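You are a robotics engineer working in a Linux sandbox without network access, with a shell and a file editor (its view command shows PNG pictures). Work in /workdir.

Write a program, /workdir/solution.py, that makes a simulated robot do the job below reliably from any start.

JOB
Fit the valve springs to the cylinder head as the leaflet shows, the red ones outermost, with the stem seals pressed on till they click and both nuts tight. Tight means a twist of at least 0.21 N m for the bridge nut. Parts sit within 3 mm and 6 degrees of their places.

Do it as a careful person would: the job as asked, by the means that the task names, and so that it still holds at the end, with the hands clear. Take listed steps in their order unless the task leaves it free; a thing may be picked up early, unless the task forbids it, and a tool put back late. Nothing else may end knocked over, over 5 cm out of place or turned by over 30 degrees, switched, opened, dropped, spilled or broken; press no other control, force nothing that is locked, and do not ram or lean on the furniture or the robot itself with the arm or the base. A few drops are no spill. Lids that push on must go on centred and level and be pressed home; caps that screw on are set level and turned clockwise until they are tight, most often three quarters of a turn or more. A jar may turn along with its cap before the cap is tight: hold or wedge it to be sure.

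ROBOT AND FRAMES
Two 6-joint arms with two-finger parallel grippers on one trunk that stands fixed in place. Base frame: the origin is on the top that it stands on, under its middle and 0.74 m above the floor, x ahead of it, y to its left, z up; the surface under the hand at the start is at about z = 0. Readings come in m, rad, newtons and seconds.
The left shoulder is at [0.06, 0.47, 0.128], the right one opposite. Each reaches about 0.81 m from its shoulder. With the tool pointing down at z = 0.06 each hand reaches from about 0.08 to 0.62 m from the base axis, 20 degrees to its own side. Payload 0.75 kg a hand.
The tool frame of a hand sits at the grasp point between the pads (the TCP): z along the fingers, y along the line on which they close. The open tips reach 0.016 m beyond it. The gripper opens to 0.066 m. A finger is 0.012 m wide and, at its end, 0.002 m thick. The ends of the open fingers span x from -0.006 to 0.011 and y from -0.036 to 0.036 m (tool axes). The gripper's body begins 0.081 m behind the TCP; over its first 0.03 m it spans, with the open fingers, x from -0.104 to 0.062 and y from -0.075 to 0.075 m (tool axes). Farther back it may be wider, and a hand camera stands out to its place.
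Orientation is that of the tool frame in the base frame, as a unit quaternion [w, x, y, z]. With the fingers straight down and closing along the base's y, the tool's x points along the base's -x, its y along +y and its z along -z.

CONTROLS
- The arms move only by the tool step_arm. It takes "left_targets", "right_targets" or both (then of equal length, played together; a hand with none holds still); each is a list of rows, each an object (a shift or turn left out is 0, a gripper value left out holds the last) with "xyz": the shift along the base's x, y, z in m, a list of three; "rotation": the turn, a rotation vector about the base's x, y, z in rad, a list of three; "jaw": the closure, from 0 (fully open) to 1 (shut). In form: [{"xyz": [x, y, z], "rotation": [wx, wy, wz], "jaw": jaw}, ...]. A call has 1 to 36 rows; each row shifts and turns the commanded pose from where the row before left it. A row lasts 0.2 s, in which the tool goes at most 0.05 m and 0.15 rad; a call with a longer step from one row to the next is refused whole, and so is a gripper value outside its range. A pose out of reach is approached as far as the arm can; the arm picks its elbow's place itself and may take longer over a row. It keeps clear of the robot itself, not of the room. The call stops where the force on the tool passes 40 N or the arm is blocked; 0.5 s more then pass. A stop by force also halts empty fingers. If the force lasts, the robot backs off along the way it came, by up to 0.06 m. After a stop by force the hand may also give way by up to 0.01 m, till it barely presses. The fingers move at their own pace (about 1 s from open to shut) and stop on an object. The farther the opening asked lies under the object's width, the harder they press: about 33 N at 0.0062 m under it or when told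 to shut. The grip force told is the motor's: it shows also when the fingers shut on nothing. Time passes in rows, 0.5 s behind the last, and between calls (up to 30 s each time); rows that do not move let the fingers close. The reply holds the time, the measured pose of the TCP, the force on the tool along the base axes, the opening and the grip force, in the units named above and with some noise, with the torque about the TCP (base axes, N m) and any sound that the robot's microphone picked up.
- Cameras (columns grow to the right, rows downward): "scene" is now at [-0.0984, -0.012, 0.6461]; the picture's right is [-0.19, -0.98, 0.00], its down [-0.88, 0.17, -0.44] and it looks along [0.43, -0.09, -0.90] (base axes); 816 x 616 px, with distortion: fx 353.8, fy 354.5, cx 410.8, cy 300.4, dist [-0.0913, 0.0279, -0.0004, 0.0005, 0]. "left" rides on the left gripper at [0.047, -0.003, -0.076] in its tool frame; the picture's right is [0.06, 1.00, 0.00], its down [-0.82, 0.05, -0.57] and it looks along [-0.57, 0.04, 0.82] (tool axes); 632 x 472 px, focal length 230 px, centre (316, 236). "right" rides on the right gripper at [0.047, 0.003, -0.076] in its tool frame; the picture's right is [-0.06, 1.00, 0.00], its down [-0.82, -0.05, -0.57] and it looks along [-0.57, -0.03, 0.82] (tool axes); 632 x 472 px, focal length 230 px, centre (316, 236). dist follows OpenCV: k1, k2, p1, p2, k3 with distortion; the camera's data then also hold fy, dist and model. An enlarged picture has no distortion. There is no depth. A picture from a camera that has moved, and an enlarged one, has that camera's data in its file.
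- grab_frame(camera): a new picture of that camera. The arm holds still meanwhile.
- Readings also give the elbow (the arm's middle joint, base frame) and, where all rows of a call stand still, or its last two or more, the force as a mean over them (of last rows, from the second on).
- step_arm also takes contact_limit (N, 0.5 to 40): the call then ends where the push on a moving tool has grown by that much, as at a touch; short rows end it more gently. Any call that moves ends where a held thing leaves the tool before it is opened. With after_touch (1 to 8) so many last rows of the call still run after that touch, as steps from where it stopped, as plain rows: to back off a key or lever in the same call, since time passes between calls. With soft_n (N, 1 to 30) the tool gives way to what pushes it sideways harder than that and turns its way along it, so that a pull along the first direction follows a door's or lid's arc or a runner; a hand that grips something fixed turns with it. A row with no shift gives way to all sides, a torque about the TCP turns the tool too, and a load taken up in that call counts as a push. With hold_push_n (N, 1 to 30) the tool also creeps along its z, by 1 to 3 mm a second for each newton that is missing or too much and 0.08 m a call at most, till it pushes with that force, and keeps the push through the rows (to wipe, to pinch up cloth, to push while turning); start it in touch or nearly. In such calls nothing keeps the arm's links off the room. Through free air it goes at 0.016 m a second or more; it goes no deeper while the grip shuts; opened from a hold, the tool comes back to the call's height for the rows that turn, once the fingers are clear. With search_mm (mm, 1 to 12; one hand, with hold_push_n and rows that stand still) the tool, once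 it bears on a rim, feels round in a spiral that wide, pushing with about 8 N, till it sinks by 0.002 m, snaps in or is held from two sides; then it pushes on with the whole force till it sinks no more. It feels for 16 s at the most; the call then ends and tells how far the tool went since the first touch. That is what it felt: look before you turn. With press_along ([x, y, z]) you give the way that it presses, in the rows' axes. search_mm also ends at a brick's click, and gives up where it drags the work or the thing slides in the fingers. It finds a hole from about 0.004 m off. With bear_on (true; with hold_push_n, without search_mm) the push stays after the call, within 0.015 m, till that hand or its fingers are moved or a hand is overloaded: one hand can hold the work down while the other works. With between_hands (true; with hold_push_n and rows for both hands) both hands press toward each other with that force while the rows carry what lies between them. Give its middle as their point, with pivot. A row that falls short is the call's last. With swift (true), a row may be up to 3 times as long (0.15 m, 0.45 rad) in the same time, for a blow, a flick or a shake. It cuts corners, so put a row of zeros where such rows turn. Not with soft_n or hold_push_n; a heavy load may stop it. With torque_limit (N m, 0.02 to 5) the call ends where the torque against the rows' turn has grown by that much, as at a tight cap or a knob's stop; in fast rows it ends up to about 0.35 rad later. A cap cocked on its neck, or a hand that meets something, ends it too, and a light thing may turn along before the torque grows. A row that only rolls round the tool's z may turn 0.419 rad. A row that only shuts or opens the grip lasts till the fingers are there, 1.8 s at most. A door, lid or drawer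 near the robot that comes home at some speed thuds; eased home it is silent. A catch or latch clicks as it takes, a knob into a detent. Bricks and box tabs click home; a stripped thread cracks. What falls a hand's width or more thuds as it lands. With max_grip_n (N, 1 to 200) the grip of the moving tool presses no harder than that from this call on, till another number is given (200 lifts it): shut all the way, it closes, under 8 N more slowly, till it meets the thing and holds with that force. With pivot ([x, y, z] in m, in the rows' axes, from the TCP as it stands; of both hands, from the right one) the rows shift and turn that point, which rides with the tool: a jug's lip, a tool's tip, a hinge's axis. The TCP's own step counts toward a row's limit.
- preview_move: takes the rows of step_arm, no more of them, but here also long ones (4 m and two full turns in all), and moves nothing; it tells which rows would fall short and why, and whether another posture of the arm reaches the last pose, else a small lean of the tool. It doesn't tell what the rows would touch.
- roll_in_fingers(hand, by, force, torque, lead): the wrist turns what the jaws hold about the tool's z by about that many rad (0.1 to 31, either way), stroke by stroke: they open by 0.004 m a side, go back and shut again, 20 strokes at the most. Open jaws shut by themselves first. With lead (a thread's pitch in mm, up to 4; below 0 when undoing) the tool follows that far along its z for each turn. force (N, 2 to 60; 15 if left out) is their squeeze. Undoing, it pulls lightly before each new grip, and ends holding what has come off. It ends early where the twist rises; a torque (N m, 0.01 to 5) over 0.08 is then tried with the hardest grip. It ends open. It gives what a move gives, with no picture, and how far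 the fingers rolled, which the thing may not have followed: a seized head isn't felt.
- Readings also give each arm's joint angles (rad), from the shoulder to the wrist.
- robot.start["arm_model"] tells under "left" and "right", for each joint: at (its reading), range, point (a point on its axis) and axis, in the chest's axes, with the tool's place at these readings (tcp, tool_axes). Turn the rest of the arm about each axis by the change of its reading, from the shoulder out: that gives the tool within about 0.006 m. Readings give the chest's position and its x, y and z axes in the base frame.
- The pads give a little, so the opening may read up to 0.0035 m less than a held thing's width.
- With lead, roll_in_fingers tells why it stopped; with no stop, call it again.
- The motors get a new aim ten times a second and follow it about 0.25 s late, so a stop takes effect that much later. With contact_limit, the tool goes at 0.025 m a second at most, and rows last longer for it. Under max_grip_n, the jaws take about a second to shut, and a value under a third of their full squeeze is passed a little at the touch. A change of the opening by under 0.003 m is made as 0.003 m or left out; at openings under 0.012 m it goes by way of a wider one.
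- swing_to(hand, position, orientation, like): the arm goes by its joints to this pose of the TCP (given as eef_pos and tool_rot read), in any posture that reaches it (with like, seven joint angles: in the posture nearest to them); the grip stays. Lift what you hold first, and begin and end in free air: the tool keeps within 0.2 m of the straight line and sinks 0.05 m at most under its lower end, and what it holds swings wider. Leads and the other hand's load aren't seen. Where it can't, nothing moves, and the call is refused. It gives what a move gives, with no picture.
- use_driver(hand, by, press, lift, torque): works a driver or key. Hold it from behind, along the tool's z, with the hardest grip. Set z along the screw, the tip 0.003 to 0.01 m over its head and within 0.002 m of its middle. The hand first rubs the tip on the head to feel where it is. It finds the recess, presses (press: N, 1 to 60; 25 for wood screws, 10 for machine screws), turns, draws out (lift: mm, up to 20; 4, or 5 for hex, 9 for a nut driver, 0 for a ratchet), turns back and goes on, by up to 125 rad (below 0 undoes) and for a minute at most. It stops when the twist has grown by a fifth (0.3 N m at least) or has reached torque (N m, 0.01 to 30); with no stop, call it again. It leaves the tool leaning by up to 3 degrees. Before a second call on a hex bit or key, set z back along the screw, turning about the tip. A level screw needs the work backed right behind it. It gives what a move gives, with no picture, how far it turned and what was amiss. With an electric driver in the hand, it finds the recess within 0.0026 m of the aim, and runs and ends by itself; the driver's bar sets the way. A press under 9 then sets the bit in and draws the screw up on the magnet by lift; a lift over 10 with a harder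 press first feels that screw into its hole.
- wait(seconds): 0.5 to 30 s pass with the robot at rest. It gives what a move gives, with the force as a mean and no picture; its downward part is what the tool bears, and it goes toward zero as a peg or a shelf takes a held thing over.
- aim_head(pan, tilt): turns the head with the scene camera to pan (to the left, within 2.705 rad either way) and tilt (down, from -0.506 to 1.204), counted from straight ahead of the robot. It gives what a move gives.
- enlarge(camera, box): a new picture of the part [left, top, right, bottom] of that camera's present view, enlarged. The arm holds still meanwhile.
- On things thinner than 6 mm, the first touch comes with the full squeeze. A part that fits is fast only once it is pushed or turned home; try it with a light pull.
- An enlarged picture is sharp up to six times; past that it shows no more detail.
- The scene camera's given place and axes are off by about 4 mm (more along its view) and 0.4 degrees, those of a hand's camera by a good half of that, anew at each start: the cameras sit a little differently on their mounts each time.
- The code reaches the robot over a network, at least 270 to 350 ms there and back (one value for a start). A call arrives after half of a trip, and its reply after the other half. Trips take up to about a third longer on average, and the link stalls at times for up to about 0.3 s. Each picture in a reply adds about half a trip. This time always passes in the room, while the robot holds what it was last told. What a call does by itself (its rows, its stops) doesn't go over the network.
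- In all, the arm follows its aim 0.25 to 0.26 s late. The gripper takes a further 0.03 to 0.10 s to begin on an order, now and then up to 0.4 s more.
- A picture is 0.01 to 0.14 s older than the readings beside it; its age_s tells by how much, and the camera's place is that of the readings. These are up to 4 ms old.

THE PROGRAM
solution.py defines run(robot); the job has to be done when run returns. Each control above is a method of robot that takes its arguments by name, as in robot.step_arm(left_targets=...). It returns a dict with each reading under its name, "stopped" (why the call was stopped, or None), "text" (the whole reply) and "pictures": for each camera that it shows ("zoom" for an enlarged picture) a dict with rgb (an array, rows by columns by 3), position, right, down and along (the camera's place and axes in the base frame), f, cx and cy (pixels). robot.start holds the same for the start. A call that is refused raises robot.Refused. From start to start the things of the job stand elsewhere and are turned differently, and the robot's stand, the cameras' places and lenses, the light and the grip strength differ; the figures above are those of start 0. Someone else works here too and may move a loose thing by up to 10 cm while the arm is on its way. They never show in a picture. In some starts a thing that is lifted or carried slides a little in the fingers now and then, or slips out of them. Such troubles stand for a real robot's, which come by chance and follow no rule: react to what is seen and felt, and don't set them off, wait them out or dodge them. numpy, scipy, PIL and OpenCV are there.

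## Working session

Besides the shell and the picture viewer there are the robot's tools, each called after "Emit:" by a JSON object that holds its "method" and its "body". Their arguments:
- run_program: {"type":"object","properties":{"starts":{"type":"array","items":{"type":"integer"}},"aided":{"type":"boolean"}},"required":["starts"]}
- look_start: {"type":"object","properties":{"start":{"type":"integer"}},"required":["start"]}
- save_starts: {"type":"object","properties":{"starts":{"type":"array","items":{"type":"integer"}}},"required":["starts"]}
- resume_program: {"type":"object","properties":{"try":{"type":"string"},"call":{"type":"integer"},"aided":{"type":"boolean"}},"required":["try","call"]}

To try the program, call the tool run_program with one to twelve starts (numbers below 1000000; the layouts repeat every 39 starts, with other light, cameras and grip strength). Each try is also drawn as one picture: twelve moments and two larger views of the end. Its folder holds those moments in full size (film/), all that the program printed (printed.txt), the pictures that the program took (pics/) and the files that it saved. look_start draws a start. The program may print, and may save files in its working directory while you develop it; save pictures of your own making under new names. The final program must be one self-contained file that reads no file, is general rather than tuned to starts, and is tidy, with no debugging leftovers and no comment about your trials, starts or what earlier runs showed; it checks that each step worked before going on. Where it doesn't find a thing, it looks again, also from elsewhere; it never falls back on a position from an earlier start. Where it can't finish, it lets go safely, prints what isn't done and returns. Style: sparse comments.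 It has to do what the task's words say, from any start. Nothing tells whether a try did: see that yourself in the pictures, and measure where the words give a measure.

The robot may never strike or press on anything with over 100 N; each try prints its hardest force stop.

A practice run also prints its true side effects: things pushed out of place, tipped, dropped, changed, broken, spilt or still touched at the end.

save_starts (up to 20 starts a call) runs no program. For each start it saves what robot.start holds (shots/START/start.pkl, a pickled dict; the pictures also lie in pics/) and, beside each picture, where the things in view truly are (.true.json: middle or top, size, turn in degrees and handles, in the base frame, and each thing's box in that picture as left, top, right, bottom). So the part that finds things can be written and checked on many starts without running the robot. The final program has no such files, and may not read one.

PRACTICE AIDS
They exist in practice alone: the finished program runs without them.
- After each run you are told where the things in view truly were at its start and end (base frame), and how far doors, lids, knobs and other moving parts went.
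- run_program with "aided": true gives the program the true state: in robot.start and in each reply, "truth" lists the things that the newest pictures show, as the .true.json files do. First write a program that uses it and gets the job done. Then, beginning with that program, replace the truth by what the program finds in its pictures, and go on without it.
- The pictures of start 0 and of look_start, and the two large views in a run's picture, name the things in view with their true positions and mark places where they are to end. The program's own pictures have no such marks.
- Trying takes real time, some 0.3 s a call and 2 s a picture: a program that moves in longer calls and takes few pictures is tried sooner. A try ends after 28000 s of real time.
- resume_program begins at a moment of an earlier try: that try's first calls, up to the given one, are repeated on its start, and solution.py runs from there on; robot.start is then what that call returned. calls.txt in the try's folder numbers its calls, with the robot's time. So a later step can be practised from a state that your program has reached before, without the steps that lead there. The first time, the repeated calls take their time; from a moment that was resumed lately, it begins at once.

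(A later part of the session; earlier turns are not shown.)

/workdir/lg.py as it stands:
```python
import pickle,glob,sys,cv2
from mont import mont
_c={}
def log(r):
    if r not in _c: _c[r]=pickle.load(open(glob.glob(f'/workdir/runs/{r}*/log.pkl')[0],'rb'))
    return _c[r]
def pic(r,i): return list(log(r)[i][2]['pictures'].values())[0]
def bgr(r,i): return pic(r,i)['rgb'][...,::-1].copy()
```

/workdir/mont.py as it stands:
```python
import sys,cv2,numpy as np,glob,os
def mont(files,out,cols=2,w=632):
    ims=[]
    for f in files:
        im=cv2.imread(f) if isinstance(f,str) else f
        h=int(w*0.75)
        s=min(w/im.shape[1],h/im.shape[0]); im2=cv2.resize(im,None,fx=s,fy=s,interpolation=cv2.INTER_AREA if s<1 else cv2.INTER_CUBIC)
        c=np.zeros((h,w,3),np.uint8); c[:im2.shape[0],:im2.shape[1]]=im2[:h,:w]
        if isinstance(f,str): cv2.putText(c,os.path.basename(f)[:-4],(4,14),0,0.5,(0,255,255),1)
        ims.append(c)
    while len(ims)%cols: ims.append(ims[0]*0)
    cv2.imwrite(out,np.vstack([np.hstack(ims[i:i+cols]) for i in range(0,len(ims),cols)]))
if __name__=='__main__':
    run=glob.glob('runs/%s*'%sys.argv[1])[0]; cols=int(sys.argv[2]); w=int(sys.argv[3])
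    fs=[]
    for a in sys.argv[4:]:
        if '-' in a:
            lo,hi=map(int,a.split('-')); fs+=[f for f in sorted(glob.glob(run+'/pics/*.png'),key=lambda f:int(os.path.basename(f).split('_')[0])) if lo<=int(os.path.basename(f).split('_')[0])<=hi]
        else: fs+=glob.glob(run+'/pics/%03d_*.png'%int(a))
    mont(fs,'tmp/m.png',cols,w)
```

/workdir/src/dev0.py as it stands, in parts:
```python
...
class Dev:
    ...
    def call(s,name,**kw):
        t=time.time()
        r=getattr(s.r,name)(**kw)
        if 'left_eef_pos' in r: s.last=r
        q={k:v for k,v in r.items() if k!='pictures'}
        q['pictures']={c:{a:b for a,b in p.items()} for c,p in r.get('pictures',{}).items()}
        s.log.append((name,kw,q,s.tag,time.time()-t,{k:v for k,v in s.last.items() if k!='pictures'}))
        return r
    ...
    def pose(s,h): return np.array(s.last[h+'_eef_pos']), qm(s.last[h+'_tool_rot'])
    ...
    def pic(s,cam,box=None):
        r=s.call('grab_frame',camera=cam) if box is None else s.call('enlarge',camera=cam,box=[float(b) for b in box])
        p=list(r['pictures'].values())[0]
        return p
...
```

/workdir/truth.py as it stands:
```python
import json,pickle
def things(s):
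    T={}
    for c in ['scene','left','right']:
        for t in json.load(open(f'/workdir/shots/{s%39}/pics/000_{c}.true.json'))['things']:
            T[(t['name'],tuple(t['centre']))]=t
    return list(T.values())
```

View /workdir/tmp/m.png

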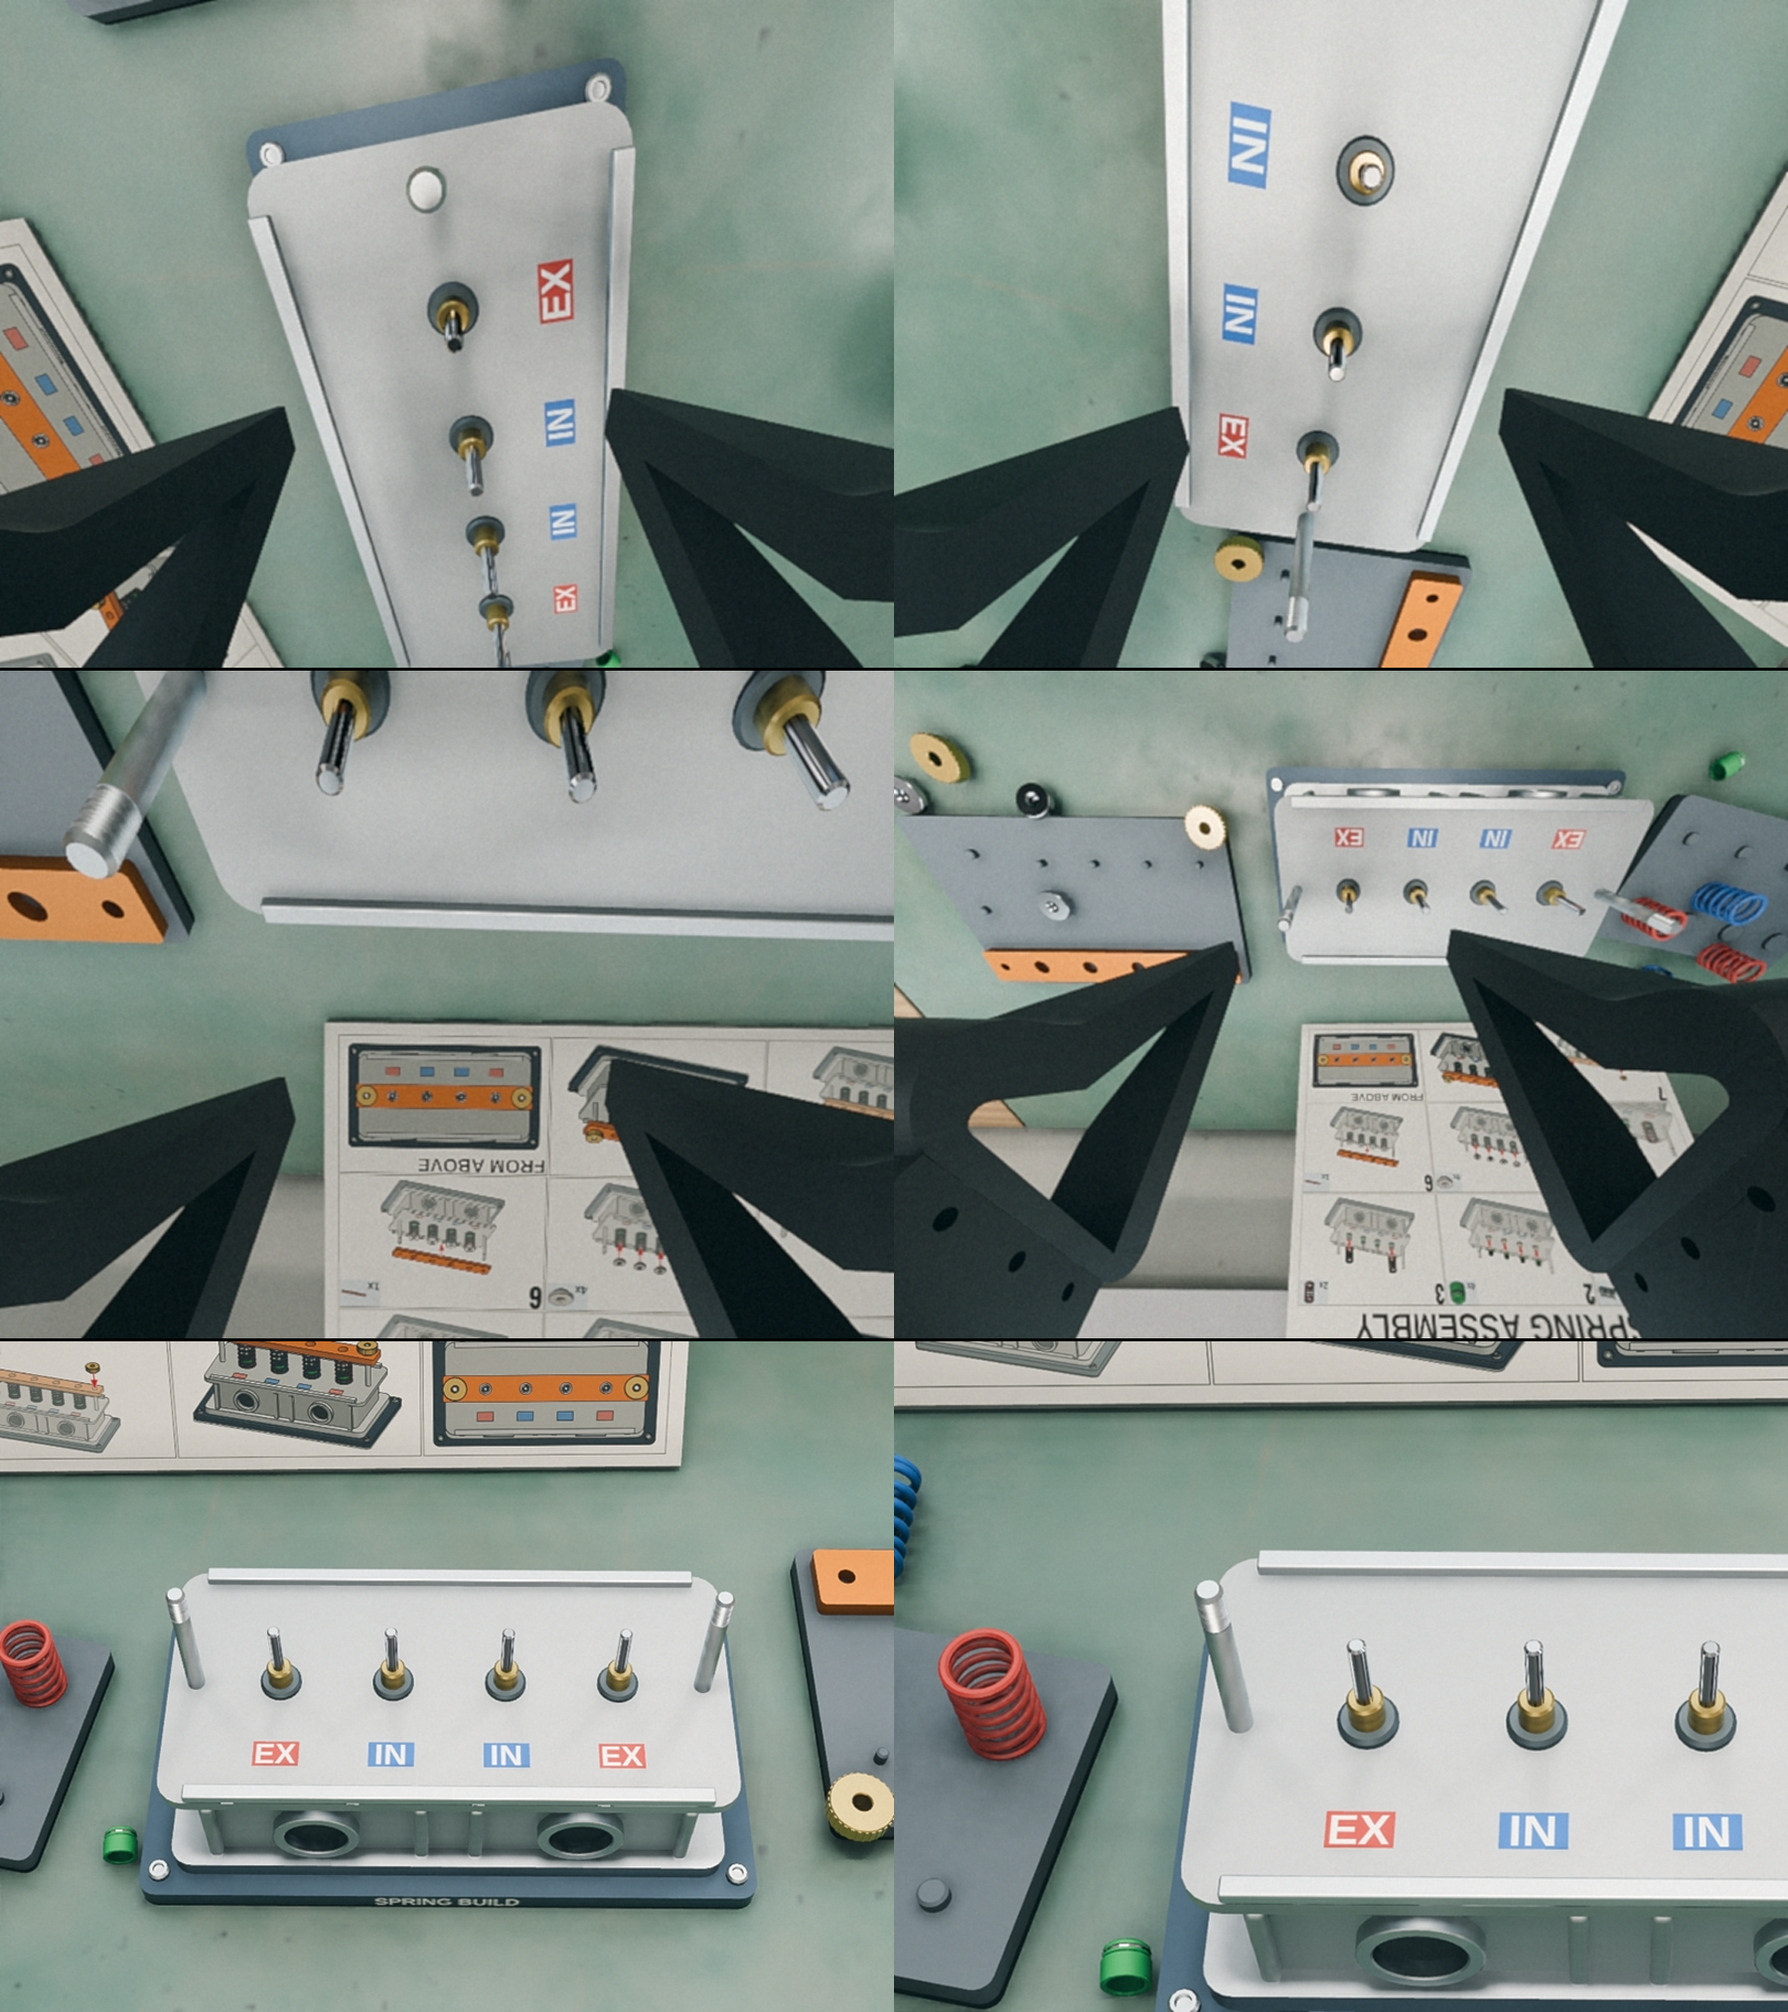

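```bash
cd /workdir; python3 - <<'E'
from truth import things
import numpy as np
print(things(0)[0])
print(sorted({t['name'] for s in range(39) for t in things(s)}))
for s in range(39):
    T=things(s); o=f'{s:2d} '
    for t in T:
        if any(k in t['name'] for k in ('head','board','leaflet','card','stand')):
            o+=f"{t['name'][:6]} {t['centre'][0]:.3f} {t['centre'][1]:.3f} {t['yaw']} {t['tilt']}| "
    print(o)
E
```

```text
{'name': 'red valve spring', 'centre': [0.353, 0.301, 0.034], 'size': [0.026, 0.026, 0.04], 'yaw': 160.0, 'tilt': 0, 'foot_top_z': [0.014, 0.054], 'box': [555, 180, 609, 211]}
['blue valve spring', 'bridge nut', 'red valve spring', 'retainer board', 'spring board', 'spring bridge', 'spring retainer', 'stem seal', 'twin head', 'valve spring leaflet']
 0 twin h 0.275 0.000 -90.0 0| 
 1 twin h 0.325 -0.050 -90.0 0| 
 2 twin h 0.325 -0.050 -90.0 0| 
 3 retain 0.315 -0.315 -90.0 0| 
 4 retain 0.365 -0.265 -90.0 0| 
 5 twin h 0.275 -0.050 -90.0 0| 
 6 retain 0.326 -0.358 -87.0 0| 
 7 twin h 0.325 -0.050 -90.0 0| 
 8 valve  0.523 -0.060 -89.0 0| 
 9 twin h 0.325 -0.050 -90.0 0| 
10 retain 0.260 -0.281 -90.0 0| 
11 retain 0.265 -0.265 -90.0 0| 
12 twin h 0.325 -0.050 -90.0 0| 
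13 twin h 0.325 -0.050 -90.0 0| 
14 retain 0.365 -0.315 -90.0 0| 
15 retain 0.344 -0.403 -93.0 0| 
16 spring 0.340 0.240 -90.0 0| 
17 retain 0.265 -0.365 -90.0 0| 
18 twin h 0.225 0.000 -90.0 0| 
19 twin h 0.325 -0.050 -90.0 0| 
20 twin h 0.275 -0.050 -90.0 0| 
21 retain 0.375 -0.373 -93.0 0| 
22 twin h 0.325 -0.050 -90.0 0| 
23 retain 0.315 -0.265 -90.0 0| 
24 retain 0.262 -0.342 -90.0 0| 
25 twin h 0.325 -0.050 -90.0 0| 
26 twin h 0.275 -0.050 -90.0 0| 
27 retain 0.358 -0.311 -92.0 0| 
28 valve  0.511 -0.021 -86.0 0| 
29 retain 0.333 -0.282 -96.0 0| 
30 retain 0.315 -0.365 -90.0 0| 
31 twin h 0.325 -0.050 -90.0 0| 
32 spring 0.340 0.340 -90.0 0| 
33 twin h 0.275 -0.050 -90.0 0| 
34 spring 0.340 0.240 -90.0 0| 
35 twin h 0.325 -0.050 -90.0 0| 
36 twin h 0.275 -0.050 -90.0 0| 
37 twin h 0.325 -0.050 -90.0 0| 
38 spring 0.340 0.236 -91.0 0| 
```

```bash
cd /workdir; python3 - <<'E'
from truth import things
for s in range(39):
    T=things(s)
    row=[]
    for n in ('twin head','valve spring leaflet','spring board','retainer board'):
        t=[t for t in T if t['name']==n]
        row.append('%.3f %6.3f %4.0f'%(t[0]['centre'][0],t[0]['centre'][1],t[0]['yaw']) if t else '-')
    print(s,len(T),' ; '.join(row))
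print([t for t in things(0) if 'leaf' in t['name'] or 'board' in t['name'] or 'head' in t['name']])
E
```

```text
0 16 0.275  0.000  -90 ; - ; - ; -
1 16 0.325 -0.050  -90 ; - ; - ; -
2 16 0.325 -0.050  -90 ; - ; - ; -
3 16 - ; - ; - ; 0.315 -0.315  -90
4 16 - ; - ; - ; 0.365 -0.265  -90
5 16 0.275 -0.050  -90 ; - ; - ; -
6 16 - ; - ; - ; 0.326 -0.358  -87
7 16 0.325 -0.050  -90 ; - ; - ; -
8 16 - ; 0.523 -0.060  -89 ; - ; -
9 16 0.325 -0.050  -90 ; - ; - ; -
10 16 - ; - ; - ; 0.260 -0.281  -90
11 16 - ; - ; - ; 0.265 -0.265  -90
12 16 0.325 -0.050  -90 ; - ; - ; -
13 16 0.325 -0.050  -90 ; - ; - ; -
14 16 - ; - ; - ; 0.365 -0.315  -90
15 16 - ; - ; - ; 0.344 -0.403  -93
16 16 - ; - ; 0.340  0.240  -90 ; -
17 16 - ; - ; - ; 0.265 -0.365  -90
18 16 0.225  0.000  -90 ; - ; - ; -
19 16 0.325 -0.050  -90 ; - ; - ; -
20 16 0.275 -0.050  -90 ; - ; - ; -
21 16 - ; - ; - ; 0.375 -0.373  -93
22 16 0.325 -0.050  -90 ; - ; - ; -
23 16 - ; - ; - ; 0.315 -0.265  -90
24 16 - ; - ; - ; 0.262 -0.342  -90
25 16 0.325 -0.050  -90 ; - ; - ; -
26 16 0.275 -0.050  -90 ; - ; - ; -
27 16 - ; - ; - ; 0.358 -0.311  -92
28 16 - ; 0.511 -0.021  -86 ; - ; -
29 16 - ; - ; - ; 0.333 -0.282  -96
30 16 - ; - ; - ; 0.315 -0.365  -90
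31 16 0.325 -0.050  -90 ; - ; - ; -
32 16 - ; - ; 0.340  0.340  -90 ; -
33 16 0.275 -0.050  -90 ; - ; - ; -
34 16 - ; - ; 0.340  0.240  -90 ; -
35 16 0.325 -0.050  -90 ; - ; - ; -
36 16 0.275 -0.050  -90 ; - ; - ; -
37 16 0.325 -0.050  -90 ; - ; - ; -
38 16 - ; - ; 0.340  0.236  -91 ; -
[{'name': 'twin head', 'centre': [0.275, 0.0, 0.071], 'size': [0.28, 0.15, 0.141], 'yaw': -90.0, 'tilt': 0, 'foot_top_z': [0.0, 0.141], 'box': [193, 30, 525, 191]}]
```

```bash
cd /workdir; df -h . | tail -1; cat runs/010_start10/pics/005_zoom.json; cat src/dev0.py > solution.py; cat >> solution.py <<'E'
def run(robot):
    d=Dev(robot)
    rows={}
    for h,s in (('left',1),('right',-1)):
        p,_=d.pose(h); up=max(0,0.28-p[2])
        rows[h+'_targets']=[{'xyz':[0,0,up/3]}]*3+[{'xyz':((np.array([0.25,0.48*s,0.30])-p-[0,0,up])/14).tolist()}]*14
    d.call('step_arm',**rows)
    d.call('aim_head',pan=0.0,tilt=0.95)
    d.pic('scene')
    for v in (205,350):
        for u in (60,235,410,580):
            d.pic('scene',[u,v,u+200,v+151])
E
```

```text
/dev/vda        252G  2.0G   80G   3% /
{"position": [-0.0864, 0.0001, 0.6574], "right": [0.0013, -1.0, 0.0], "down": [-0.8124, -0.001, -0.583], "along": [0.583, 0.0007, -0.8124], "f": 2003.3, "cx": 1347.3, "cy": 218.3, "age_s": 0.039}
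```

Emit:
{"method": "run_program", "body": {"starts": [0,1,2,3,4,5,6,7,8,9,10,11]}}

```text
start 0: the program ran to its end; ended at 7 s after 11 calls; force stops 0; side effects: none; picture: runs/011_start0/film.png
truly, at the start (base frame, m): red valve spring middle [0.353, 0.301, 0.034], turned 160.0 degrees; spring retainer middle [0.306, -0.347, 0.019], turned -149.0 degrees; blue valve spring middle [0.293, 0.257, 0.034], turned 153.0 degrees; spring retainer middle [0.225, -0.33, 0.008], turned 178.0 degrees; blue valve spring middle [0.394, 0.26, 0.013], turned 91.0 degrees; spring retainer middle [0.221, -0.436, 0.005], turned -91.0 degrees; red valve spring middle [0.308, 0.2, 0.034], turned -101.0 degrees; spring retainer middle [0.434, -0.358, 0.005], turned -41.0 degrees; spring bridge middle [0.37, -0.315, 0.019], turned -90.0 degrees; stem seal middle [0.227, 0.151, 0.007], turned 96.0 degrees; stem seal middle [0.28, 0.343, 0.021], turned 0.0 degrees; stem seal middle [0.312, 0.411, 0.007], turned -84.0 degrees; stem seal middle [0.196, 0.216, 0.007], turned 39.0 degrees; bridge nut middle [0.24, -0.189, 0.022], turned -25.0 degrees; bridge nut middle [0.197, -0.387, 0.008], turned 21.0 degrees; twin head middle [0.275, 0.0, 0.071], turned -90.0 degrees
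truly, at the end (base frame, m): red valve spring middle [0.353, 0.301, 0.034], turned 160.0 degrees; spring retainer middle [0.306, -0.347, 0.019], turned -149.0 degrees; blue valve spring middle [0.293, 0.257, 0.034], turned 153.0 degrees; spring retainer middle [0.225, -0.33, 0.008], turned 178.0 degrees; blue valve spring middle [0.394, 0.26, 0.013], turned 91.0 degrees; spring retainer middle [0.221, -0.436, 0.005], turned -91.0 degrees; red valve spring middle [0.308, 0.2, 0.034], turned -101.0 degrees; spring retainer middle [0.434, -0.358, 0.005], turned -41.0 degrees; spring bridge middle [0.37, -0.315, 0.019], turned -90.0 degrees; stem seal middle [0.227, 0.151, 0.007], turned 96.0 degrees; stem seal middle [0.28, 0.343, 0.021], turned 0.0 degrees; stem seal middle [0.312, 0.411, 0.007], turned -84.0 degrees; stem seal middle [0.196, 0.216, 0.007], turned 39.0 degrees; bridge nut middle [0.24, -0.189, 0.022], turned -25.0 degrees; bridge nut middle [0.197, -0.387, 0.008], turned 21.0 degrees; twin head middle [0.275, 0.0, 0.071], turned -90.0 degrees

start 1: the program ran to its end; ended at 10 s after 11 calls; force stops 0; side effects: none; picture: runs/011_start1/film.png
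truly, at the start (base frame, m): red valve spring middle [0.426, 0.19, 0.013], turned -90.0 degrees; spring retainer middle [0.478, -0.315, 0.005], turned 137.0 degrees; blue valve spring middle [0.356, 0.183, 0.034], turned -107.0 degrees; spring retainer middle [0.368, -0.219, 0.008], turned -65.0 degrees; blue valve spring middle [0.289, 0.195, 0.034], turned 177.0 degrees; spring retainer middle [0.29, -0.316, 0.019], turned 171.0 degrees; red valve spring middle [0.344, 0.134, 0.034], turned 1.0 degrees; spring retainer middle [0.302, -0.472, 0.019], turned -23.0 degrees; spring bridge middle [0.424, -0.335, 0.019], turned -90.0 degrees; stem seal middle [0.405, 0.145, 0.007], turned -50.0 degrees; stem seal middle [0.33, 0.268, 0.021], turned 100.0 degrees; stem seal middle [0.268, 0.311, 0.007], turned 12.0 degrees; stem seal middle [0.307, 0.101, 0.007], turned -104.0 degrees; bridge nut middle [0.253, -0.504, 0.008], turned -17.0 degrees; bridge nut middle [0.363, -0.441, 0.022], turned 130.0 degrees; twin head middle [0.325, -0.05, 0.071], turned -90.0 degrees
truly, at the end (base frame, m): red valve spring middle [0.426, 0.19, 0.013], turned -90.0 degrees; spring retainer middle [0.478, -0.315, 0.005], turned 137.0 degrees; blue valve spring middle [0.356, 0.183, 0.034], turned -107.0 degrees; spring retainer middle [0.368, -0.219, 0.008], turned -65.0 degrees; blue valve spring middle [0.289, 0.195, 0.034], turned 177.0 degrees; spring retainer middle [0.29, -0.316, 0.019], turned 171.0 degrees; red valve spring middle [0.344, 0.134, 0.034], turned 1.0 degrees; spring retainer middle [0.302, -0.472, 0.019], turned -23.0 degrees; spring bridge middle [0.424, -0.335, 0.019], turned -90.0 degrees; stem seal middle [0.405, 0.145, 0.007], turned -50.0 degrees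; stem seal middle [0.33, 0.268, 0.021], turned 100.0 degrees; stem seal middle [0.268, 0.311, 0.007], turned 12.0 degrees; stem seal middle [0.307, 0.101, 0.007], turned -104.0 degrees; bridge nut middle [0.253, -0.504, 0.008], turned -17.0 degrees; bridge nut middle [0.363, -0.441, 0.022], turned 130.0 degrees; retainer board middle [0.365, -0.365, 0.011], turned -90.0 degrees

start 2: the program ran to its end; ended at 10 s after 11 calls; force stops 0; side effects: none; picture: runs/011_start2/film.png
truly, at the start (base frame, m): red valve spring middle [0.427, 0.182, 0.013], turned -97.0 degrees; spring retainer middle [0.357, -0.329, 0.019], turned -130.0 degrees; blue valve spring middle [0.265, 0.2, 0.02], turned -66.0 degrees; spring retainer middle [0.273, -0.29, 0.008], turned 62.0 degrees; blue valve spring middle [0.287, 0.372, 0.013], turned 174.0 degrees; spring retainer middle [0.372, -0.391, 0.019], turned -163.0 degrees; red valve spring middle [0.296, 0.107, 0.019], turned -126.0 degrees; spring retainer middle [0.301, -0.36, 0.019], turned -159.0 degrees; spring bridge middle [0.451, -0.493, 0.015], turned -98.0 degrees; stem seal middle [0.337, 0.275, 0.021], turned 45.0 degrees; stem seal middle [0.335, 0.179, 0.021], turned -153.0 degrees; stem seal middle [0.348, 0.312, 0.021], turned 147.0 degrees; stem seal middle [0.376, 0.126, 0.007], turned 9.0 degrees; bridge nut middle [0.483, -0.296, 0.008], turned -83.0 degrees; bridge nut middle [0.274, -0.46, 0.014], turned -116.0 degrees; twin head middle [0.325, -0.05, 0.071], turned -90.0 degrees
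truly, at the end (base frame, m): red valve spring middle [0.427, 0.182, 0.013], turned -97.0 degrees; spring retainer middle [0.357, -0.329, 0.019], turned -130.0 degrees; blue valve spring middle [0.265, 0.2, 0.02], turned -66.0 degrees; spring retainer middle [0.273, -0.29, 0.008], turned 62.0 degrees; blue valve spring middle [0.287, 0.372, 0.013], turned 174.0 degrees; spring retainer middle [0.372, -0.391, 0.019], turned -163.0 degrees; red valve spring middle [0.296, 0.107, 0.019], turned -126.0 degrees; spring retainer middle [0.301, -0.36, 0.019], turned -159.0 degrees; spring bridge middle [0.451, -0.493, 0.015], turned -98.0 degrees; stem seal middle [0.337, 0.275, 0.021], turned 45.0 degrees; stem seal middle [0.335, 0.179, 0.021], turned -153.0 degrees; stem seal middle [0.348, 0.312, 0.021], turned 147.0 degrees; stem seal middle [0.376, 0.126, 0.007], turned 9.0 degrees; bridge nut middle [0.483, -0.296, 0.008], turned -83.0 degrees; bridge nut middle [0.274, -0.46, 0.014], turned -116.0 degrees; retainer board middle [0.363, -0.365, 0.011], turned -90.0 degrees

start 3: the program ran to its end; ended at 11 s after 11 calls; force stops 0; side effects: none; picture: runs/011_start3/film.png
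truly, at the start (base frame, m): red valve spring middle [0.318, 0.171, 0.02], turned -116.0 degrees; spring retainer middle [0.226, -0.248, 0.008], turned 123.0 degrees; blue valve spring middle [0.397, 0.292, 0.013], turned 91.0 degrees; spring retainer middle [0.417, -0.17, 0.005], turned -18.0 degrees; blue valve spring middle [0.32, 0.264, 0.034], turned -90.0 degrees; spring retainer middle [0.316, -0.239, 0.019], turned 107.0 degrees; red valve spring middle [0.243, 0.155, 0.019], turned -9.0 degrees; spring retainer middle [0.258, -0.438, 0.019], turned 143.0 degrees; spring bridge middle [0.411, -0.369, 0.015], turned -78.0 degrees; stem seal middle [0.347, 0.374, 0.021], turned 14.0 degrees; stem seal middle [0.217, 0.41, 0.007], turned 112.0 degrees; stem seal middle [0.223, 0.266, 0.007], turned 96.0 degrees; stem seal middle [0.267, 0.296, 0.021], turned 63.0 degrees; bridge nut middle [0.207, -0.456, 0.008], turned -95.0 degrees; bridge nut middle [0.326, -0.371, 0.022], turned 12.0 degrees; retainer board middle [0.315, -0.315, 0.011], turned -90.0 degrees
truly, at the end (base frame, m): red valve spring middle [0.318, 0.171, 0.02], turned -116.0 degrees; spring retainer middle [0.226, -0.248, 0.008], turned 123.0 degrees; blue valve spring middle [0.397, 0.292, 0.013], turned 91.0 degrees; spring retainer middle [0.417, -0.17, 0.005], turned -18.0 degrees; blue valve spring middle [0.32, 0.264, 0.034], turned -90.0 degrees; spring retainer middle [0.316, -0.239, 0.019], turned 107.0 degrees; red valve spring middle [0.243, 0.155, 0.019], turned -9.0 degrees; spring retainer middle [0.258, -0.438, 0.019], turned 143.0 degrees; spring bridge middle [0.411, -0.369, 0.015], turned -78.0 degrees; stem seal middle [0.347, 0.374, 0.021], turned 14.0 degrees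; stem seal middle [0.217, 0.41, 0.007], turned 112.0 degrees; stem seal middle [0.223, 0.266, 0.007], turned 96.0 degrees; stem seal middle [0.267, 0.296, 0.021], turned 63.0 degrees; bridge nut middle [0.207, -0.456, 0.008], turned -95.0 degrees; bridge nut middle [0.326, -0.371, 0.022], turned 12.0 degrees; retainer board middle [0.315, -0.315, 0.011], turned -90.0 degrees

start 4: the program ran to its end; ended at 10 s after 11 calls; force stops 0; side effects: none; picture: runs/011_start4/film.png
truly, at the start (base frame, m): red valve spring middle [0.381, 0.367, 0.034], turned -87.0 degrees; spring retainer middle [0.469, -0.178, 0.005], turned -6.0 degrees; blue valve spring middle [0.357, 0.205, 0.019], turned 126.0 degrees; spring retainer middle [0.29, -0.364, 0.019], turned -91.0 degrees; blue valve spring middle [0.354, 0.294, 0.034], turned 27.0 degrees; spring retainer middle [0.328, -0.41, 0.008], turned 144.0 degrees; red valve spring middle [0.406, 0.215, 0.013], turned 173.0 degrees; spring retainer middle [0.453, -0.13, 0.011], turned -97.0 degrees; spring bridge middle [0.479, -0.354, 0.016], turned -4.0 degrees; stem seal middle [0.27, 0.342, 0.007], turned -13.0 degrees; stem seal middle [0.28, 0.452, 0.007], turned 42.0 degrees; stem seal middle [0.314, 0.271, 0.021], turned -56.0 degrees; stem seal middle [0.398, 0.412, 0.021], turned -155.0 degrees; bridge nut middle [0.249, -0.385, 0.008], turned 2.0 degrees; bridge nut middle [0.366, -0.274, 0.022], turned -109.0 degrees; retainer board middle [0.365, -0.265, 0.011], turned -90.0 degrees
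truly, at the end (base frame, m): red valve spring middle [0.381, 0.367, 0.034], turned -87.0 degrees; spring retainer middle [0.469, -0.178, 0.005], turned -6.0 degrees; blue valve spring middle [0.357, 0.205, 0.019], turned 126.0 degrees; spring retainer middle [0.29, -0.364, 0.019], turned -91.0 degrees; blue valve spring middle [0.354, 0.294, 0.034], turned 27.0 degrees; spring retainer middle [0.328, -0.41, 0.008], turned 144.0 degrees; red valve spring middle [0.406, 0.215, 0.013], turned 173.0 degrees; spring retainer middle [0.453, -0.13, 0.011], turned -97.0 degrees; spring bridge middle [0.479, -0.354, 0.016], turned -4.0 degrees; stem seal middle [0.27, 0.342, 0.007], turned -13.0 degrees; stem seal middle [0.28, 0.452, 0.007], turned 42.0 degrees; stem seal middle [0.314, 0.271, 0.021], turned -56.0 degrees; stem seal middle [0.398, 0.412, 0.021], turned -155.0 degrees; bridge nut middle [0.249, -0.385, 0.008], turned 2.0 degrees; bridge nut middle [0.366, -0.274, 0.022], turned -109.0 degrees; spring board middle [0.353, 0.339, 0.01], turned -87.0 degrees

start 5: the program ran to its end; ended at 7 s after 11 calls; force stops 0; side effects: none; picture: runs/011_start5/film.png
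truly, at the start (base frame, m): red valve spring middle [0.342, 0.273, 0.034], turned 158.0 degrees; spring retainer middle [0.431, -0.261, 0.005], turned 152.0 degrees; blue valve spring middle [0.3, 0.34, 0.034], turned -73.0 degrees; spring retainer middle [0.38, -0.263, 0.019], turned -51.0 degrees; blue valve spring middle [0.191, 0.253, 0.013], turned -83.0 degrees; spring retainer middle [0.22, -0.341, 0.005], turned -10.0 degrees; red valve spring middle [0.332, 0.137, 0.034], turned -47.0 degrees; spring retainer middle [0.428, -0.334, 0.005], turned -154.0 degrees; spring bridge middle [0.425, -0.453, 0.016], turned -172.0 degrees; stem seal middle [0.264, 0.238, 0.021], turned 178.0 degrees; stem seal middle [0.36, 0.189, 0.007], turned -158.0 degrees; stem seal middle [0.354, 0.359, 0.007], turned -156.0 degrees; stem seal middle [0.209, 0.334, 0.007], turned 165.0 degrees; bridge nut middle [0.331, -0.295, 0.022], turned -85.0 degrees; bridge nut middle [0.223, -0.402, 0.01], turned -108.0 degrees; twin head middle [0.275, -0.05, 0.071], turned -90.0 degrees
truly, at the end (base frame, m): red valve spring middle [0.342, 0.273, 0.034], turned 158.0 degrees; spring retainer middle [0.431, -0.261, 0.005], turned 152.0 degrees; blue valve spring middle [0.3, 0.34, 0.034], turned -73.0 degrees; spring retainer middle [0.38, -0.263, 0.019], turned -51.0 degrees; blue valve spring middle [0.191, 0.253, 0.013], turned -83.0 degrees; spring retainer middle [0.22, -0.341, 0.005], turned -10.0 degrees; red valve spring middle [0.332, 0.137, 0.034], turned -47.0 degrees; spring retainer middle [0.428, -0.334, 0.005], turned -154.0 degrees; spring bridge middle [0.425, -0.453, 0.016], turned -172.0 degrees; stem seal middle [0.264, 0.238, 0.021], turned 178.0 degrees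; stem seal middle [0.36, 0.189, 0.007], turned -158.0 degrees; stem seal middle [0.354, 0.359, 0.007], turned -156.0 degrees; stem seal middle [0.209, 0.334, 0.007], turned 165.0 degrees; bridge nut middle [0.331, -0.295, 0.022], turned -85.0 degrees; bridge nut middle [0.223, -0.402, 0.01], turned -108.0 degrees; twin head middle [0.275, -0.05, 0.071], turned -90.0 degrees

start 6: the program ran to its end; ended at 10 s after 11 calls; force stops 0; side effects: none; picture: runs/011_start6/film.png
truly, at the start (base frame, m): red valve spring middle [0.346, 0.12, 0.02], turned 9.0 degrees; spring retainer middle [0.325, -0.34, 0.019], turned 176.0 degrees; blue valve spring middle [0.185, 0.142, 0.013], turned 104.0 degrees; spring retainer middle [0.278, -0.267, 0.019], turned 121.0 degrees; blue valve spring middle [0.313, 0.185, 0.034], turned -11.0 degrees; spring retainer middle [0.265, -0.508, 0.009], turned -134.0 degrees; red valve spring middle [0.191, 0.276, 0.013], turned 93.0 degrees; spring retainer middle [0.23, -0.362, 0.005], turned -47.0 degrees; spring bridge middle [0.415, -0.372, 0.017], turned 84.0 degrees; stem seal middle [0.354, 0.357, 0.007], turned 53.0 degrees; stem seal middle [0.257, 0.201, 0.021], turned 135.0 degrees; stem seal middle [0.359, 0.29, 0.007], turned 114.0 degrees; stem seal middle [0.34, 0.241, 0.021], turned 162.0 degrees; bridge nut middle [0.332, -0.288, 0.022], turned 153.0 degrees; bridge nut middle [0.203, -0.452, 0.008], turned -178.0 degrees; retainer board middle [0.326, -0.358, 0.011], turned -87.0 degrees
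truly, at the end (base frame, m): red valve spring middle [0.346, 0.12, 0.02], turned 9.0 degrees; spring retainer middle [0.325, -0.34, 0.019], turned 176.0 degrees; blue valve spring middle [0.185, 0.142, 0.013], turned 104.0 degrees; spring retainer middle [0.278, -0.267, 0.019], turned 121.0 degrees; blue valve spring middle [0.313, 0.185, 0.034], turned -11.0 degrees; spring retainer middle [0.265, -0.508, 0.009], turned -134.0 degrees; red valve spring middle [0.191, 0.276, 0.013], turned 93.0 degrees; spring retainer middle [0.23, -0.362, 0.005], turned -47.0 degrees; spring bridge middle [0.415, -0.372, 0.017], turned 84.0 degrees; stem seal middle [0.354, 0.357, 0.007], turned 53.0 degrees; stem seal middle [0.257, 0.201, 0.021], turned 135.0 degrees; stem seal middle [0.359, 0.29, 0.007], turned 114.0 degrees; stem seal middle [0.34, 0.241, 0.021], turned 162.0 degrees; bridge nut middle [0.332, -0.288, 0.022], turned 153.0 degrees; bridge nut middle [0.203, -0.452, 0.008], turned -178.0 degrees; retainer board middle [0.326, -0.358, 0.011], turned -87.0 degrees

start 7: the program ran to its end; ended at 11 s after 11 calls; force stops 0; side effects: none; picture: runs/011_start7/film.png
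truly, at the start (base frame, m): red valve spring middle [0.427, 0.314, 0.013], turned 94.0 degrees; spring retainer middle [0.338, -0.351, 0.019], turned 78.0 degrees; blue valve spring middle [0.346, 0.377, 0.013], turned 5.0 degrees; spring retainer middle [0.359, -0.422, 0.019], turned -110.0 degrees; blue valve spring middle [0.406, 0.357, 0.02], turned 163.0 degrees; spring retainer middle [0.265, -0.308, 0.005], turned 20.0 degrees; red valve spring middle [0.386, 0.121, 0.02], turned -27.0 degrees; spring retainer middle [0.251, -0.504, 0.005], turned 120.0 degrees; spring bridge middle [0.416, -0.457, 0.019], turned -85.0 degrees; stem seal middle [0.353, 0.168, 0.021], turned 163.0 degrees; stem seal middle [0.3, 0.191, 0.021], turned -10.0 degrees; stem seal middle [0.413, 0.163, 0.007], turned -152.0 degrees; stem seal middle [0.408, 0.188, 0.007], turned -86.0 degrees; bridge nut middle [0.481, -0.261, 0.008], turned -18.0 degrees; bridge nut middle [0.287, -0.38, 0.022], turned -112.0 degrees; twin head middle [0.325, -0.05, 0.071], turned -90.0 degrees
truly, at the end (base frame, m): red valve spring middle [0.427, 0.314, 0.013], turned 94.0 degrees; spring retainer middle [0.338, -0.351, 0.019], turned 78.0 degrees; blue valve spring middle [0.346, 0.377, 0.013], turned 5.0 degrees; spring retainer middle [0.359, -0.422, 0.019], turned -110.0 degrees; blue valve spring middle [0.406, 0.357, 0.02], turned 163.0 degrees; spring retainer middle [0.265, -0.308, 0.005], turned 20.0 degrees; red valve spring middle [0.386, 0.121, 0.02], turned -27.0 degrees; spring retainer middle [0.251, -0.504, 0.005], turned 120.0 degrees; spring bridge middle [0.416, -0.457, 0.019], turned -85.0 degrees; stem seal middle [0.353, 0.168, 0.021], turned 163.0 degrees; stem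 seal middle [0.3, 0.191, 0.021], turned -10.0 degrees; stem seal middle [0.413, 0.163, 0.007], turned -152.0 degrees; stem seal middle [0.408, 0.188, 0.007], turned -86.0 degrees; bridge nut middle [0.481, -0.261, 0.008], turned -18.0 degrees; bridge nut middle [0.287, -0.38, 0.022], turned -112.0 degrees; retainer board middle [0.365, -0.365, 0.011], turned -90.0 degrees

start 8: the program ran to its end; ended at 8 s after 11 calls; force stops 0; side effects: none; picture: runs/011_start8/film.png
truly, at the start (base frame, m): red valve spring middle [0.314, 0.162, 0.02], turned 61.0 degrees; spring retainer middle [0.17, -0.308, 0.005], turned -173.0 degrees; blue valve spring middle [0.188, 0.301, 0.034], turned -127.0 degrees; spring retainer middle [0.17, -0.364, 0.005], turned -73.0 degrees; blue valve spring middle [0.178, 0.114, 0.013], turned -21.0 degrees; spring retainer middle [0.243, -0.4, 0.019], turned 17.0 degrees; red valve spring middle [0.27, 0.162, 0.034], turned -90.0 degrees; spring retainer middle [0.377, -0.295, 0.005], turned 174.0 degrees; spring bridge middle [0.32, -0.365, 0.019], turned -90.0 degrees; stem seal middle [0.253, 0.28, 0.021], turned -108.0 degrees; stem seal middle [0.309, 0.355, 0.007], turned -48.0 degrees; stem seal middle [0.228, 0.209, 0.021], turned 93.0 degrees; stem seal middle [0.166, 0.214, 0.007], turned 57.0 degrees; bridge nut middle [0.226, -0.485, 0.022], turned 154.0 degrees; bridge nut middle [0.369, -0.45, 0.008], turned -1.0 degrees; valve spring leaflet middle [0.523, -0.06, 0.133], turned -89.0 degrees
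truly, at the end (base frame, m): red valve spring middle [0.314, 0.162, 0.02], turned 61.0 degrees; spring retainer middle [0.17, -0.308, 0.005], turned -173.0 degrees; blue valve spring middle [0.188, 0.301, 0.034], turned -127.0 degrees; spring retainer middle [0.17, -0.364, 0.005], turned -73.0 degrees; blue valve spring middle [0.178, 0.114, 0.013], turned -21.0 degrees; spring retainer middle [0.243, -0.4, 0.019], turned 17.0 degrees; red valve spring middle [0.27, 0.162, 0.034], turned -90.0 degrees; spring retainer middle [0.377, -0.295, 0.005], turned 174.0 degrees; spring bridge middle [0.32, -0.365, 0.019], turned -90.0 degrees; stem seal middle [0.253, 0.28, 0.021], turned -108.0 degrees; stem seal middle [0.309, 0.355, 0.007], turned -48.0 degrees; stem seal middle [0.228, 0.209, 0.021], turned 93.0 degrees; stem seal middle [0.166, 0.214, 0.007], turned 57.0 degrees; bridge nut middle [0.226, -0.485, 0.022], turned 154.0 degrees; bridge nut middle [0.369, -0.45, 0.008], turned -1.0 degrees; valve spring leaflet middle [0.523, -0.06, 0.133], turned -89.0 degrees

start 9: the program ran to its end; ended at 8 s after 11 calls; force stops 0; side effects: none; picture: runs/011_start9/film.png
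truly, at the start (base frame, m): red valve spring middle [0.417, 0.293, 0.02], turned -114.0 degrees; spring retainer middle [0.276, -0.241, 0.019], turned 74.0 degrees; blue valve spring middle [0.281, 0.179, 0.034], turned -4.0 degrees; spring retainer middle [0.481, -0.35, 0.005], turned 6.0 degrees; blue valve spring middle [0.267, 0.295, 0.02], turned -15.0 degrees; spring retainer middle [0.248, -0.332, 0.005], turned -89.0 degrees; red valve spring middle [0.374, 0.106, 0.019], turned 55.0 degrees; spring retainer middle [0.353, -0.331, 0.019], turned -83.0 degrees; spring bridge middle [0.41, -0.348, 0.019], turned -87.0 degrees; stem seal middle [0.322, 0.157, 0.021], turned -177.0 degrees; stem seal middle [0.392, 0.34, 0.021], turned -130.0 degrees; stem seal middle [0.414, 0.195, 0.007], turned 105.0 degrees; stem seal middle [0.429, 0.252, 0.007], turned -4.0 degrees; bridge nut middle [0.477, -0.282, 0.008], turned -31.0 degrees; bridge nut middle [0.363, -0.407, 0.022], turned -23.0 degrees; twin head middle [0.325, -0.05, 0.071], turned -90.0 degrees
truly, at the end (base frame, m): red valve spring middle [0.417, 0.293, 0.02], turned -114.0 degrees; spring retainer middle [0.276, -0.241, 0.019], turned 74.0 degrees; blue valve spring middle [0.281, 0.179, 0.034], turned -4.0 degrees; spring retainer middle [0.481, -0.35, 0.005], turned 6.0 degrees; blue valve spring middle [0.267, 0.295, 0.02], turned -15.0 degrees; spring retainer middle [0.248, -0.332, 0.005], turned -89.0 degrees; red valve spring middle [0.374, 0.106, 0.019], turned 55.0 degrees; spring retainer middle [0.353, -0.331, 0.019], turned -83.0 degrees; spring bridge middle [0.41, -0.348, 0.019], turned -87.0 degrees; stem seal middle [0.322, 0.157, 0.021], turned -177.0 degrees; stem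 seal middle [0.392, 0.34, 0.021], turned -130.0 degrees; stem seal middle [0.414, 0.195, 0.007], turned 105.0 degrees; stem seal middle [0.429, 0.252, 0.007], turned -4.0 degrees; bridge nut middle [0.477, -0.282, 0.008], turned -31.0 degrees; bridge nut middle [0.363, -0.407, 0.022], turned -23.0 degrees; twin head middle [0.325, -0.05, 0.071], turned -90.0 degrees

start 10: the program ran to its end; ended at 10 s after 11 calls; force stops 0; side effects: none; picture: runs/011_start10/film.png
truly, at the start (base frame, m): red valve spring middle [0.315, 0.456, 0.02], turned 50.0 degrees; spring retainer middle [0.26, -0.267, 0.019], turned -35.0 degrees; blue valve spring middle [0.314, 0.241, 0.02], turned 169.0 degrees; spring retainer middle [0.371, -0.159, 0.005], turned 73.0 degrees; blue valve spring middle [0.336, 0.351, 0.013], turned -90.0 degrees; spring retainer middle [0.376, -0.312, 0.005], turned 142.0 degrees; red valve spring middle [0.234, 0.204, 0.019], turned -159.0 degrees; spring retainer middle [0.374, -0.362, 0.005], turned -164.0 degrees; spring bridge middle [0.315, -0.281, 0.019], turned -90.0 degrees; stem seal middle [0.224, 0.467, 0.007], turned 35.0 degrees; stem seal middle [0.265, 0.287, 0.021], turned 57.0 degrees; stem seal middle [0.262, 0.403, 0.021], turned 36.0 degrees; stem seal middle [0.171, 0.24, 0.007], turned 4.0 degrees; bridge nut middle [0.166, -0.361, 0.015], turned 87.0 degrees; bridge nut middle [0.142, -0.264, 0.008], turned -117.0 degrees; retainer board middle [0.26, -0.281, 0.011], turned -90.0 degrees
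truly, at the end (base frame, m): red valve spring middle [0.315, 0.456, 0.02], turned 50.0 degrees; spring retainer middle [0.26, -0.267, 0.019], turned -35.0 degrees; blue valve spring middle [0.314, 0.241, 0.02], turned 169.0 degrees; spring retainer middle [0.371, -0.159, 0.005], turned 73.0 degrees; blue valve spring middle [0.336, 0.351, 0.013], turned -90.0 degrees; spring retainer middle [0.376, -0.312, 0.005], turned 142.0 degrees; red valve spring middle [0.234, 0.204, 0.019], turned -159.0 degrees; spring retainer middle [0.374, -0.362, 0.005], turned -164.0 degrees; spring bridge middle [0.315, -0.281, 0.019], turned -90.0 degrees; stem seal middle [0.224, 0.467, 0.007], turned 35.0 degrees; stem seal middle [0.265, 0.287, 0.021], turned 57.0 degrees; stem seal middle [0.262, 0.403, 0.021], turned 36.0 degrees; stem seal middle [0.171, 0.24, 0.007], turned 4.0 degrees; bridge nut middle [0.166, -0.361, 0.015], turned 87.0 degrees; bridge nut middle [0.142, -0.264, 0.008], turned -117.0 degrees; spring board middle [0.24, 0.34, 0.01], turned -90.0 degrees

start 11: the program ran to its end; ended at 10 s after 11 calls; force stops 0; side effects: none; picture: runs/011_start11/film.png
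truly, at the start (base frame, m): red valve spring middle [0.238, 0.372, 0.034], turned 77.0 degrees; spring retainer middle [0.169, -0.218, 0.005], turned 153.0 degrees; blue valve spring middle [0.254, 0.221, 0.02], turned -162.0 degrees; spring retainer middle [0.149, -0.327, 0.005], turned -153.0 degrees; blue valve spring middle [0.167, 0.294, 0.02], turned 118.0 degrees; spring retainer middle [0.371, -0.358, 0.005], turned -127.0 degrees; red valve spring middle [0.325, 0.354, 0.013], turned -87.0 degrees; spring retainer middle [0.355, -0.261, 0.008], turned 51.0 degrees; spring bridge middle [0.382, -0.179, 0.016], turned -168.0 degrees; stem seal middle [0.314, 0.275, 0.007], turned -112.0 degrees; stem seal middle [0.309, 0.422, 0.007], turned 167.0 degrees; stem seal middle [0.271, 0.457, 0.007], turned 3.0 degrees; stem seal middle [0.195, 0.36, 0.021], turned -33.0 degrees; bridge nut middle [0.267, -0.257, 0.022], turned -166.0 degrees; bridge nut middle [0.267, -0.321, 0.022], turned 78.0 degrees; retainer board middle [0.265, -0.265, 0.011], turned -90.0 degrees
truly, at the end (base frame, m): red valve spring middle [0.238, 0.372, 0.034], turned 77.0 degrees; spring retainer middle [0.169, -0.218, 0.005], turned 153.0 degrees; blue valve spring middle [0.254, 0.221, 0.02], turned -162.0 degrees; spring retainer middle [0.149, -0.327, 0.005], turned -153.0 degrees; blue valve spring middle [0.167, 0.294, 0.02], turned 118.0 degrees; spring retainer middle [0.371, -0.358, 0.005], turned -127.0 degrees; red valve spring middle [0.325, 0.354, 0.013], turned -87.0 degrees; spring retainer middle [0.355, -0.261, 0.008], turned 51.0 degrees; spring bridge middle [0.382, -0.179, 0.016], turned -168.0 degrees; stem seal middle [0.314, 0.275, 0.007], turned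 -112.0 degrees; stem seal middle [0.309, 0.422, 0.007], turned 167.0 degrees; stem seal middle [0.271, 0.457, 0.007], turned 3.0 degrees; stem seal middle [0.195, 0.36, 0.021], turned -33.0 degrees; bridge nut middle [0.267, -0.257, 0.022], turned -166.0 degrees; bridge nut middle [0.267, -0.321, 0.022], turned 78.0 degrees; spring board middle [0.24, 0.34, 0.01], turned -90.0 degrees
```

```bash
cd /workdir; cat >> lg.py <<'E'
import json,numpy as np
def load(f):
    p=json.load(open(f[:-4]+'.json')); p={k:(np.array(v) if isinstance(v,list) else v) for k,v in p.items()}; p['rgb']=cv2.imread(f)[...,::-1].copy(); return p
def pics(run,pat='*'): return sorted(glob.glob(f'/workdir/runs/{run}/pics/{pat}.png'),key=lambda f:int(f.split('/')[-1].split('_')[0]))
E
python3 - <<'E'
from lg import *
out=[]
for s in (2,4,7,10,11,6):
    M=np.zeros((620,1240,3),np.uint8)
    for f in pics(f'011_start{s}','*zoom'):
        p=load(f); x,y=np.meshgrid(0.62-np.arange(620)*0.001,0.62-np.arange(1240)*0.001,indexing='ij')
        Q=(np.stack([x,y,0*x+0.014],-1)-p['position'])@np.c_[p['right'],p['down'],p['along']]
        u=(Q[...,0]/Q[...,2]*p['f']+p['cx']-.5).astype('f4'); v=(Q[...,1]/Q[...,2]*p['f']+p['cy']-.5).astype('f4')
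        ok=(u>0)&(u<815)&(v>0)&(v<611); M[ok]=cv2.remap(p['rgb'][...,::-1].copy(),u,v,1)[ok]
    out.append(cv2.resize(M,None,fx=0.78,fy=0.78,interpolation=cv2.INTER_AREA))
cv2.imwrite('tmp/m.png',np.vstack([np.hstack(out[i:i+2]) for i in (0,2,4)]))
E
```

```text
(no output)
```

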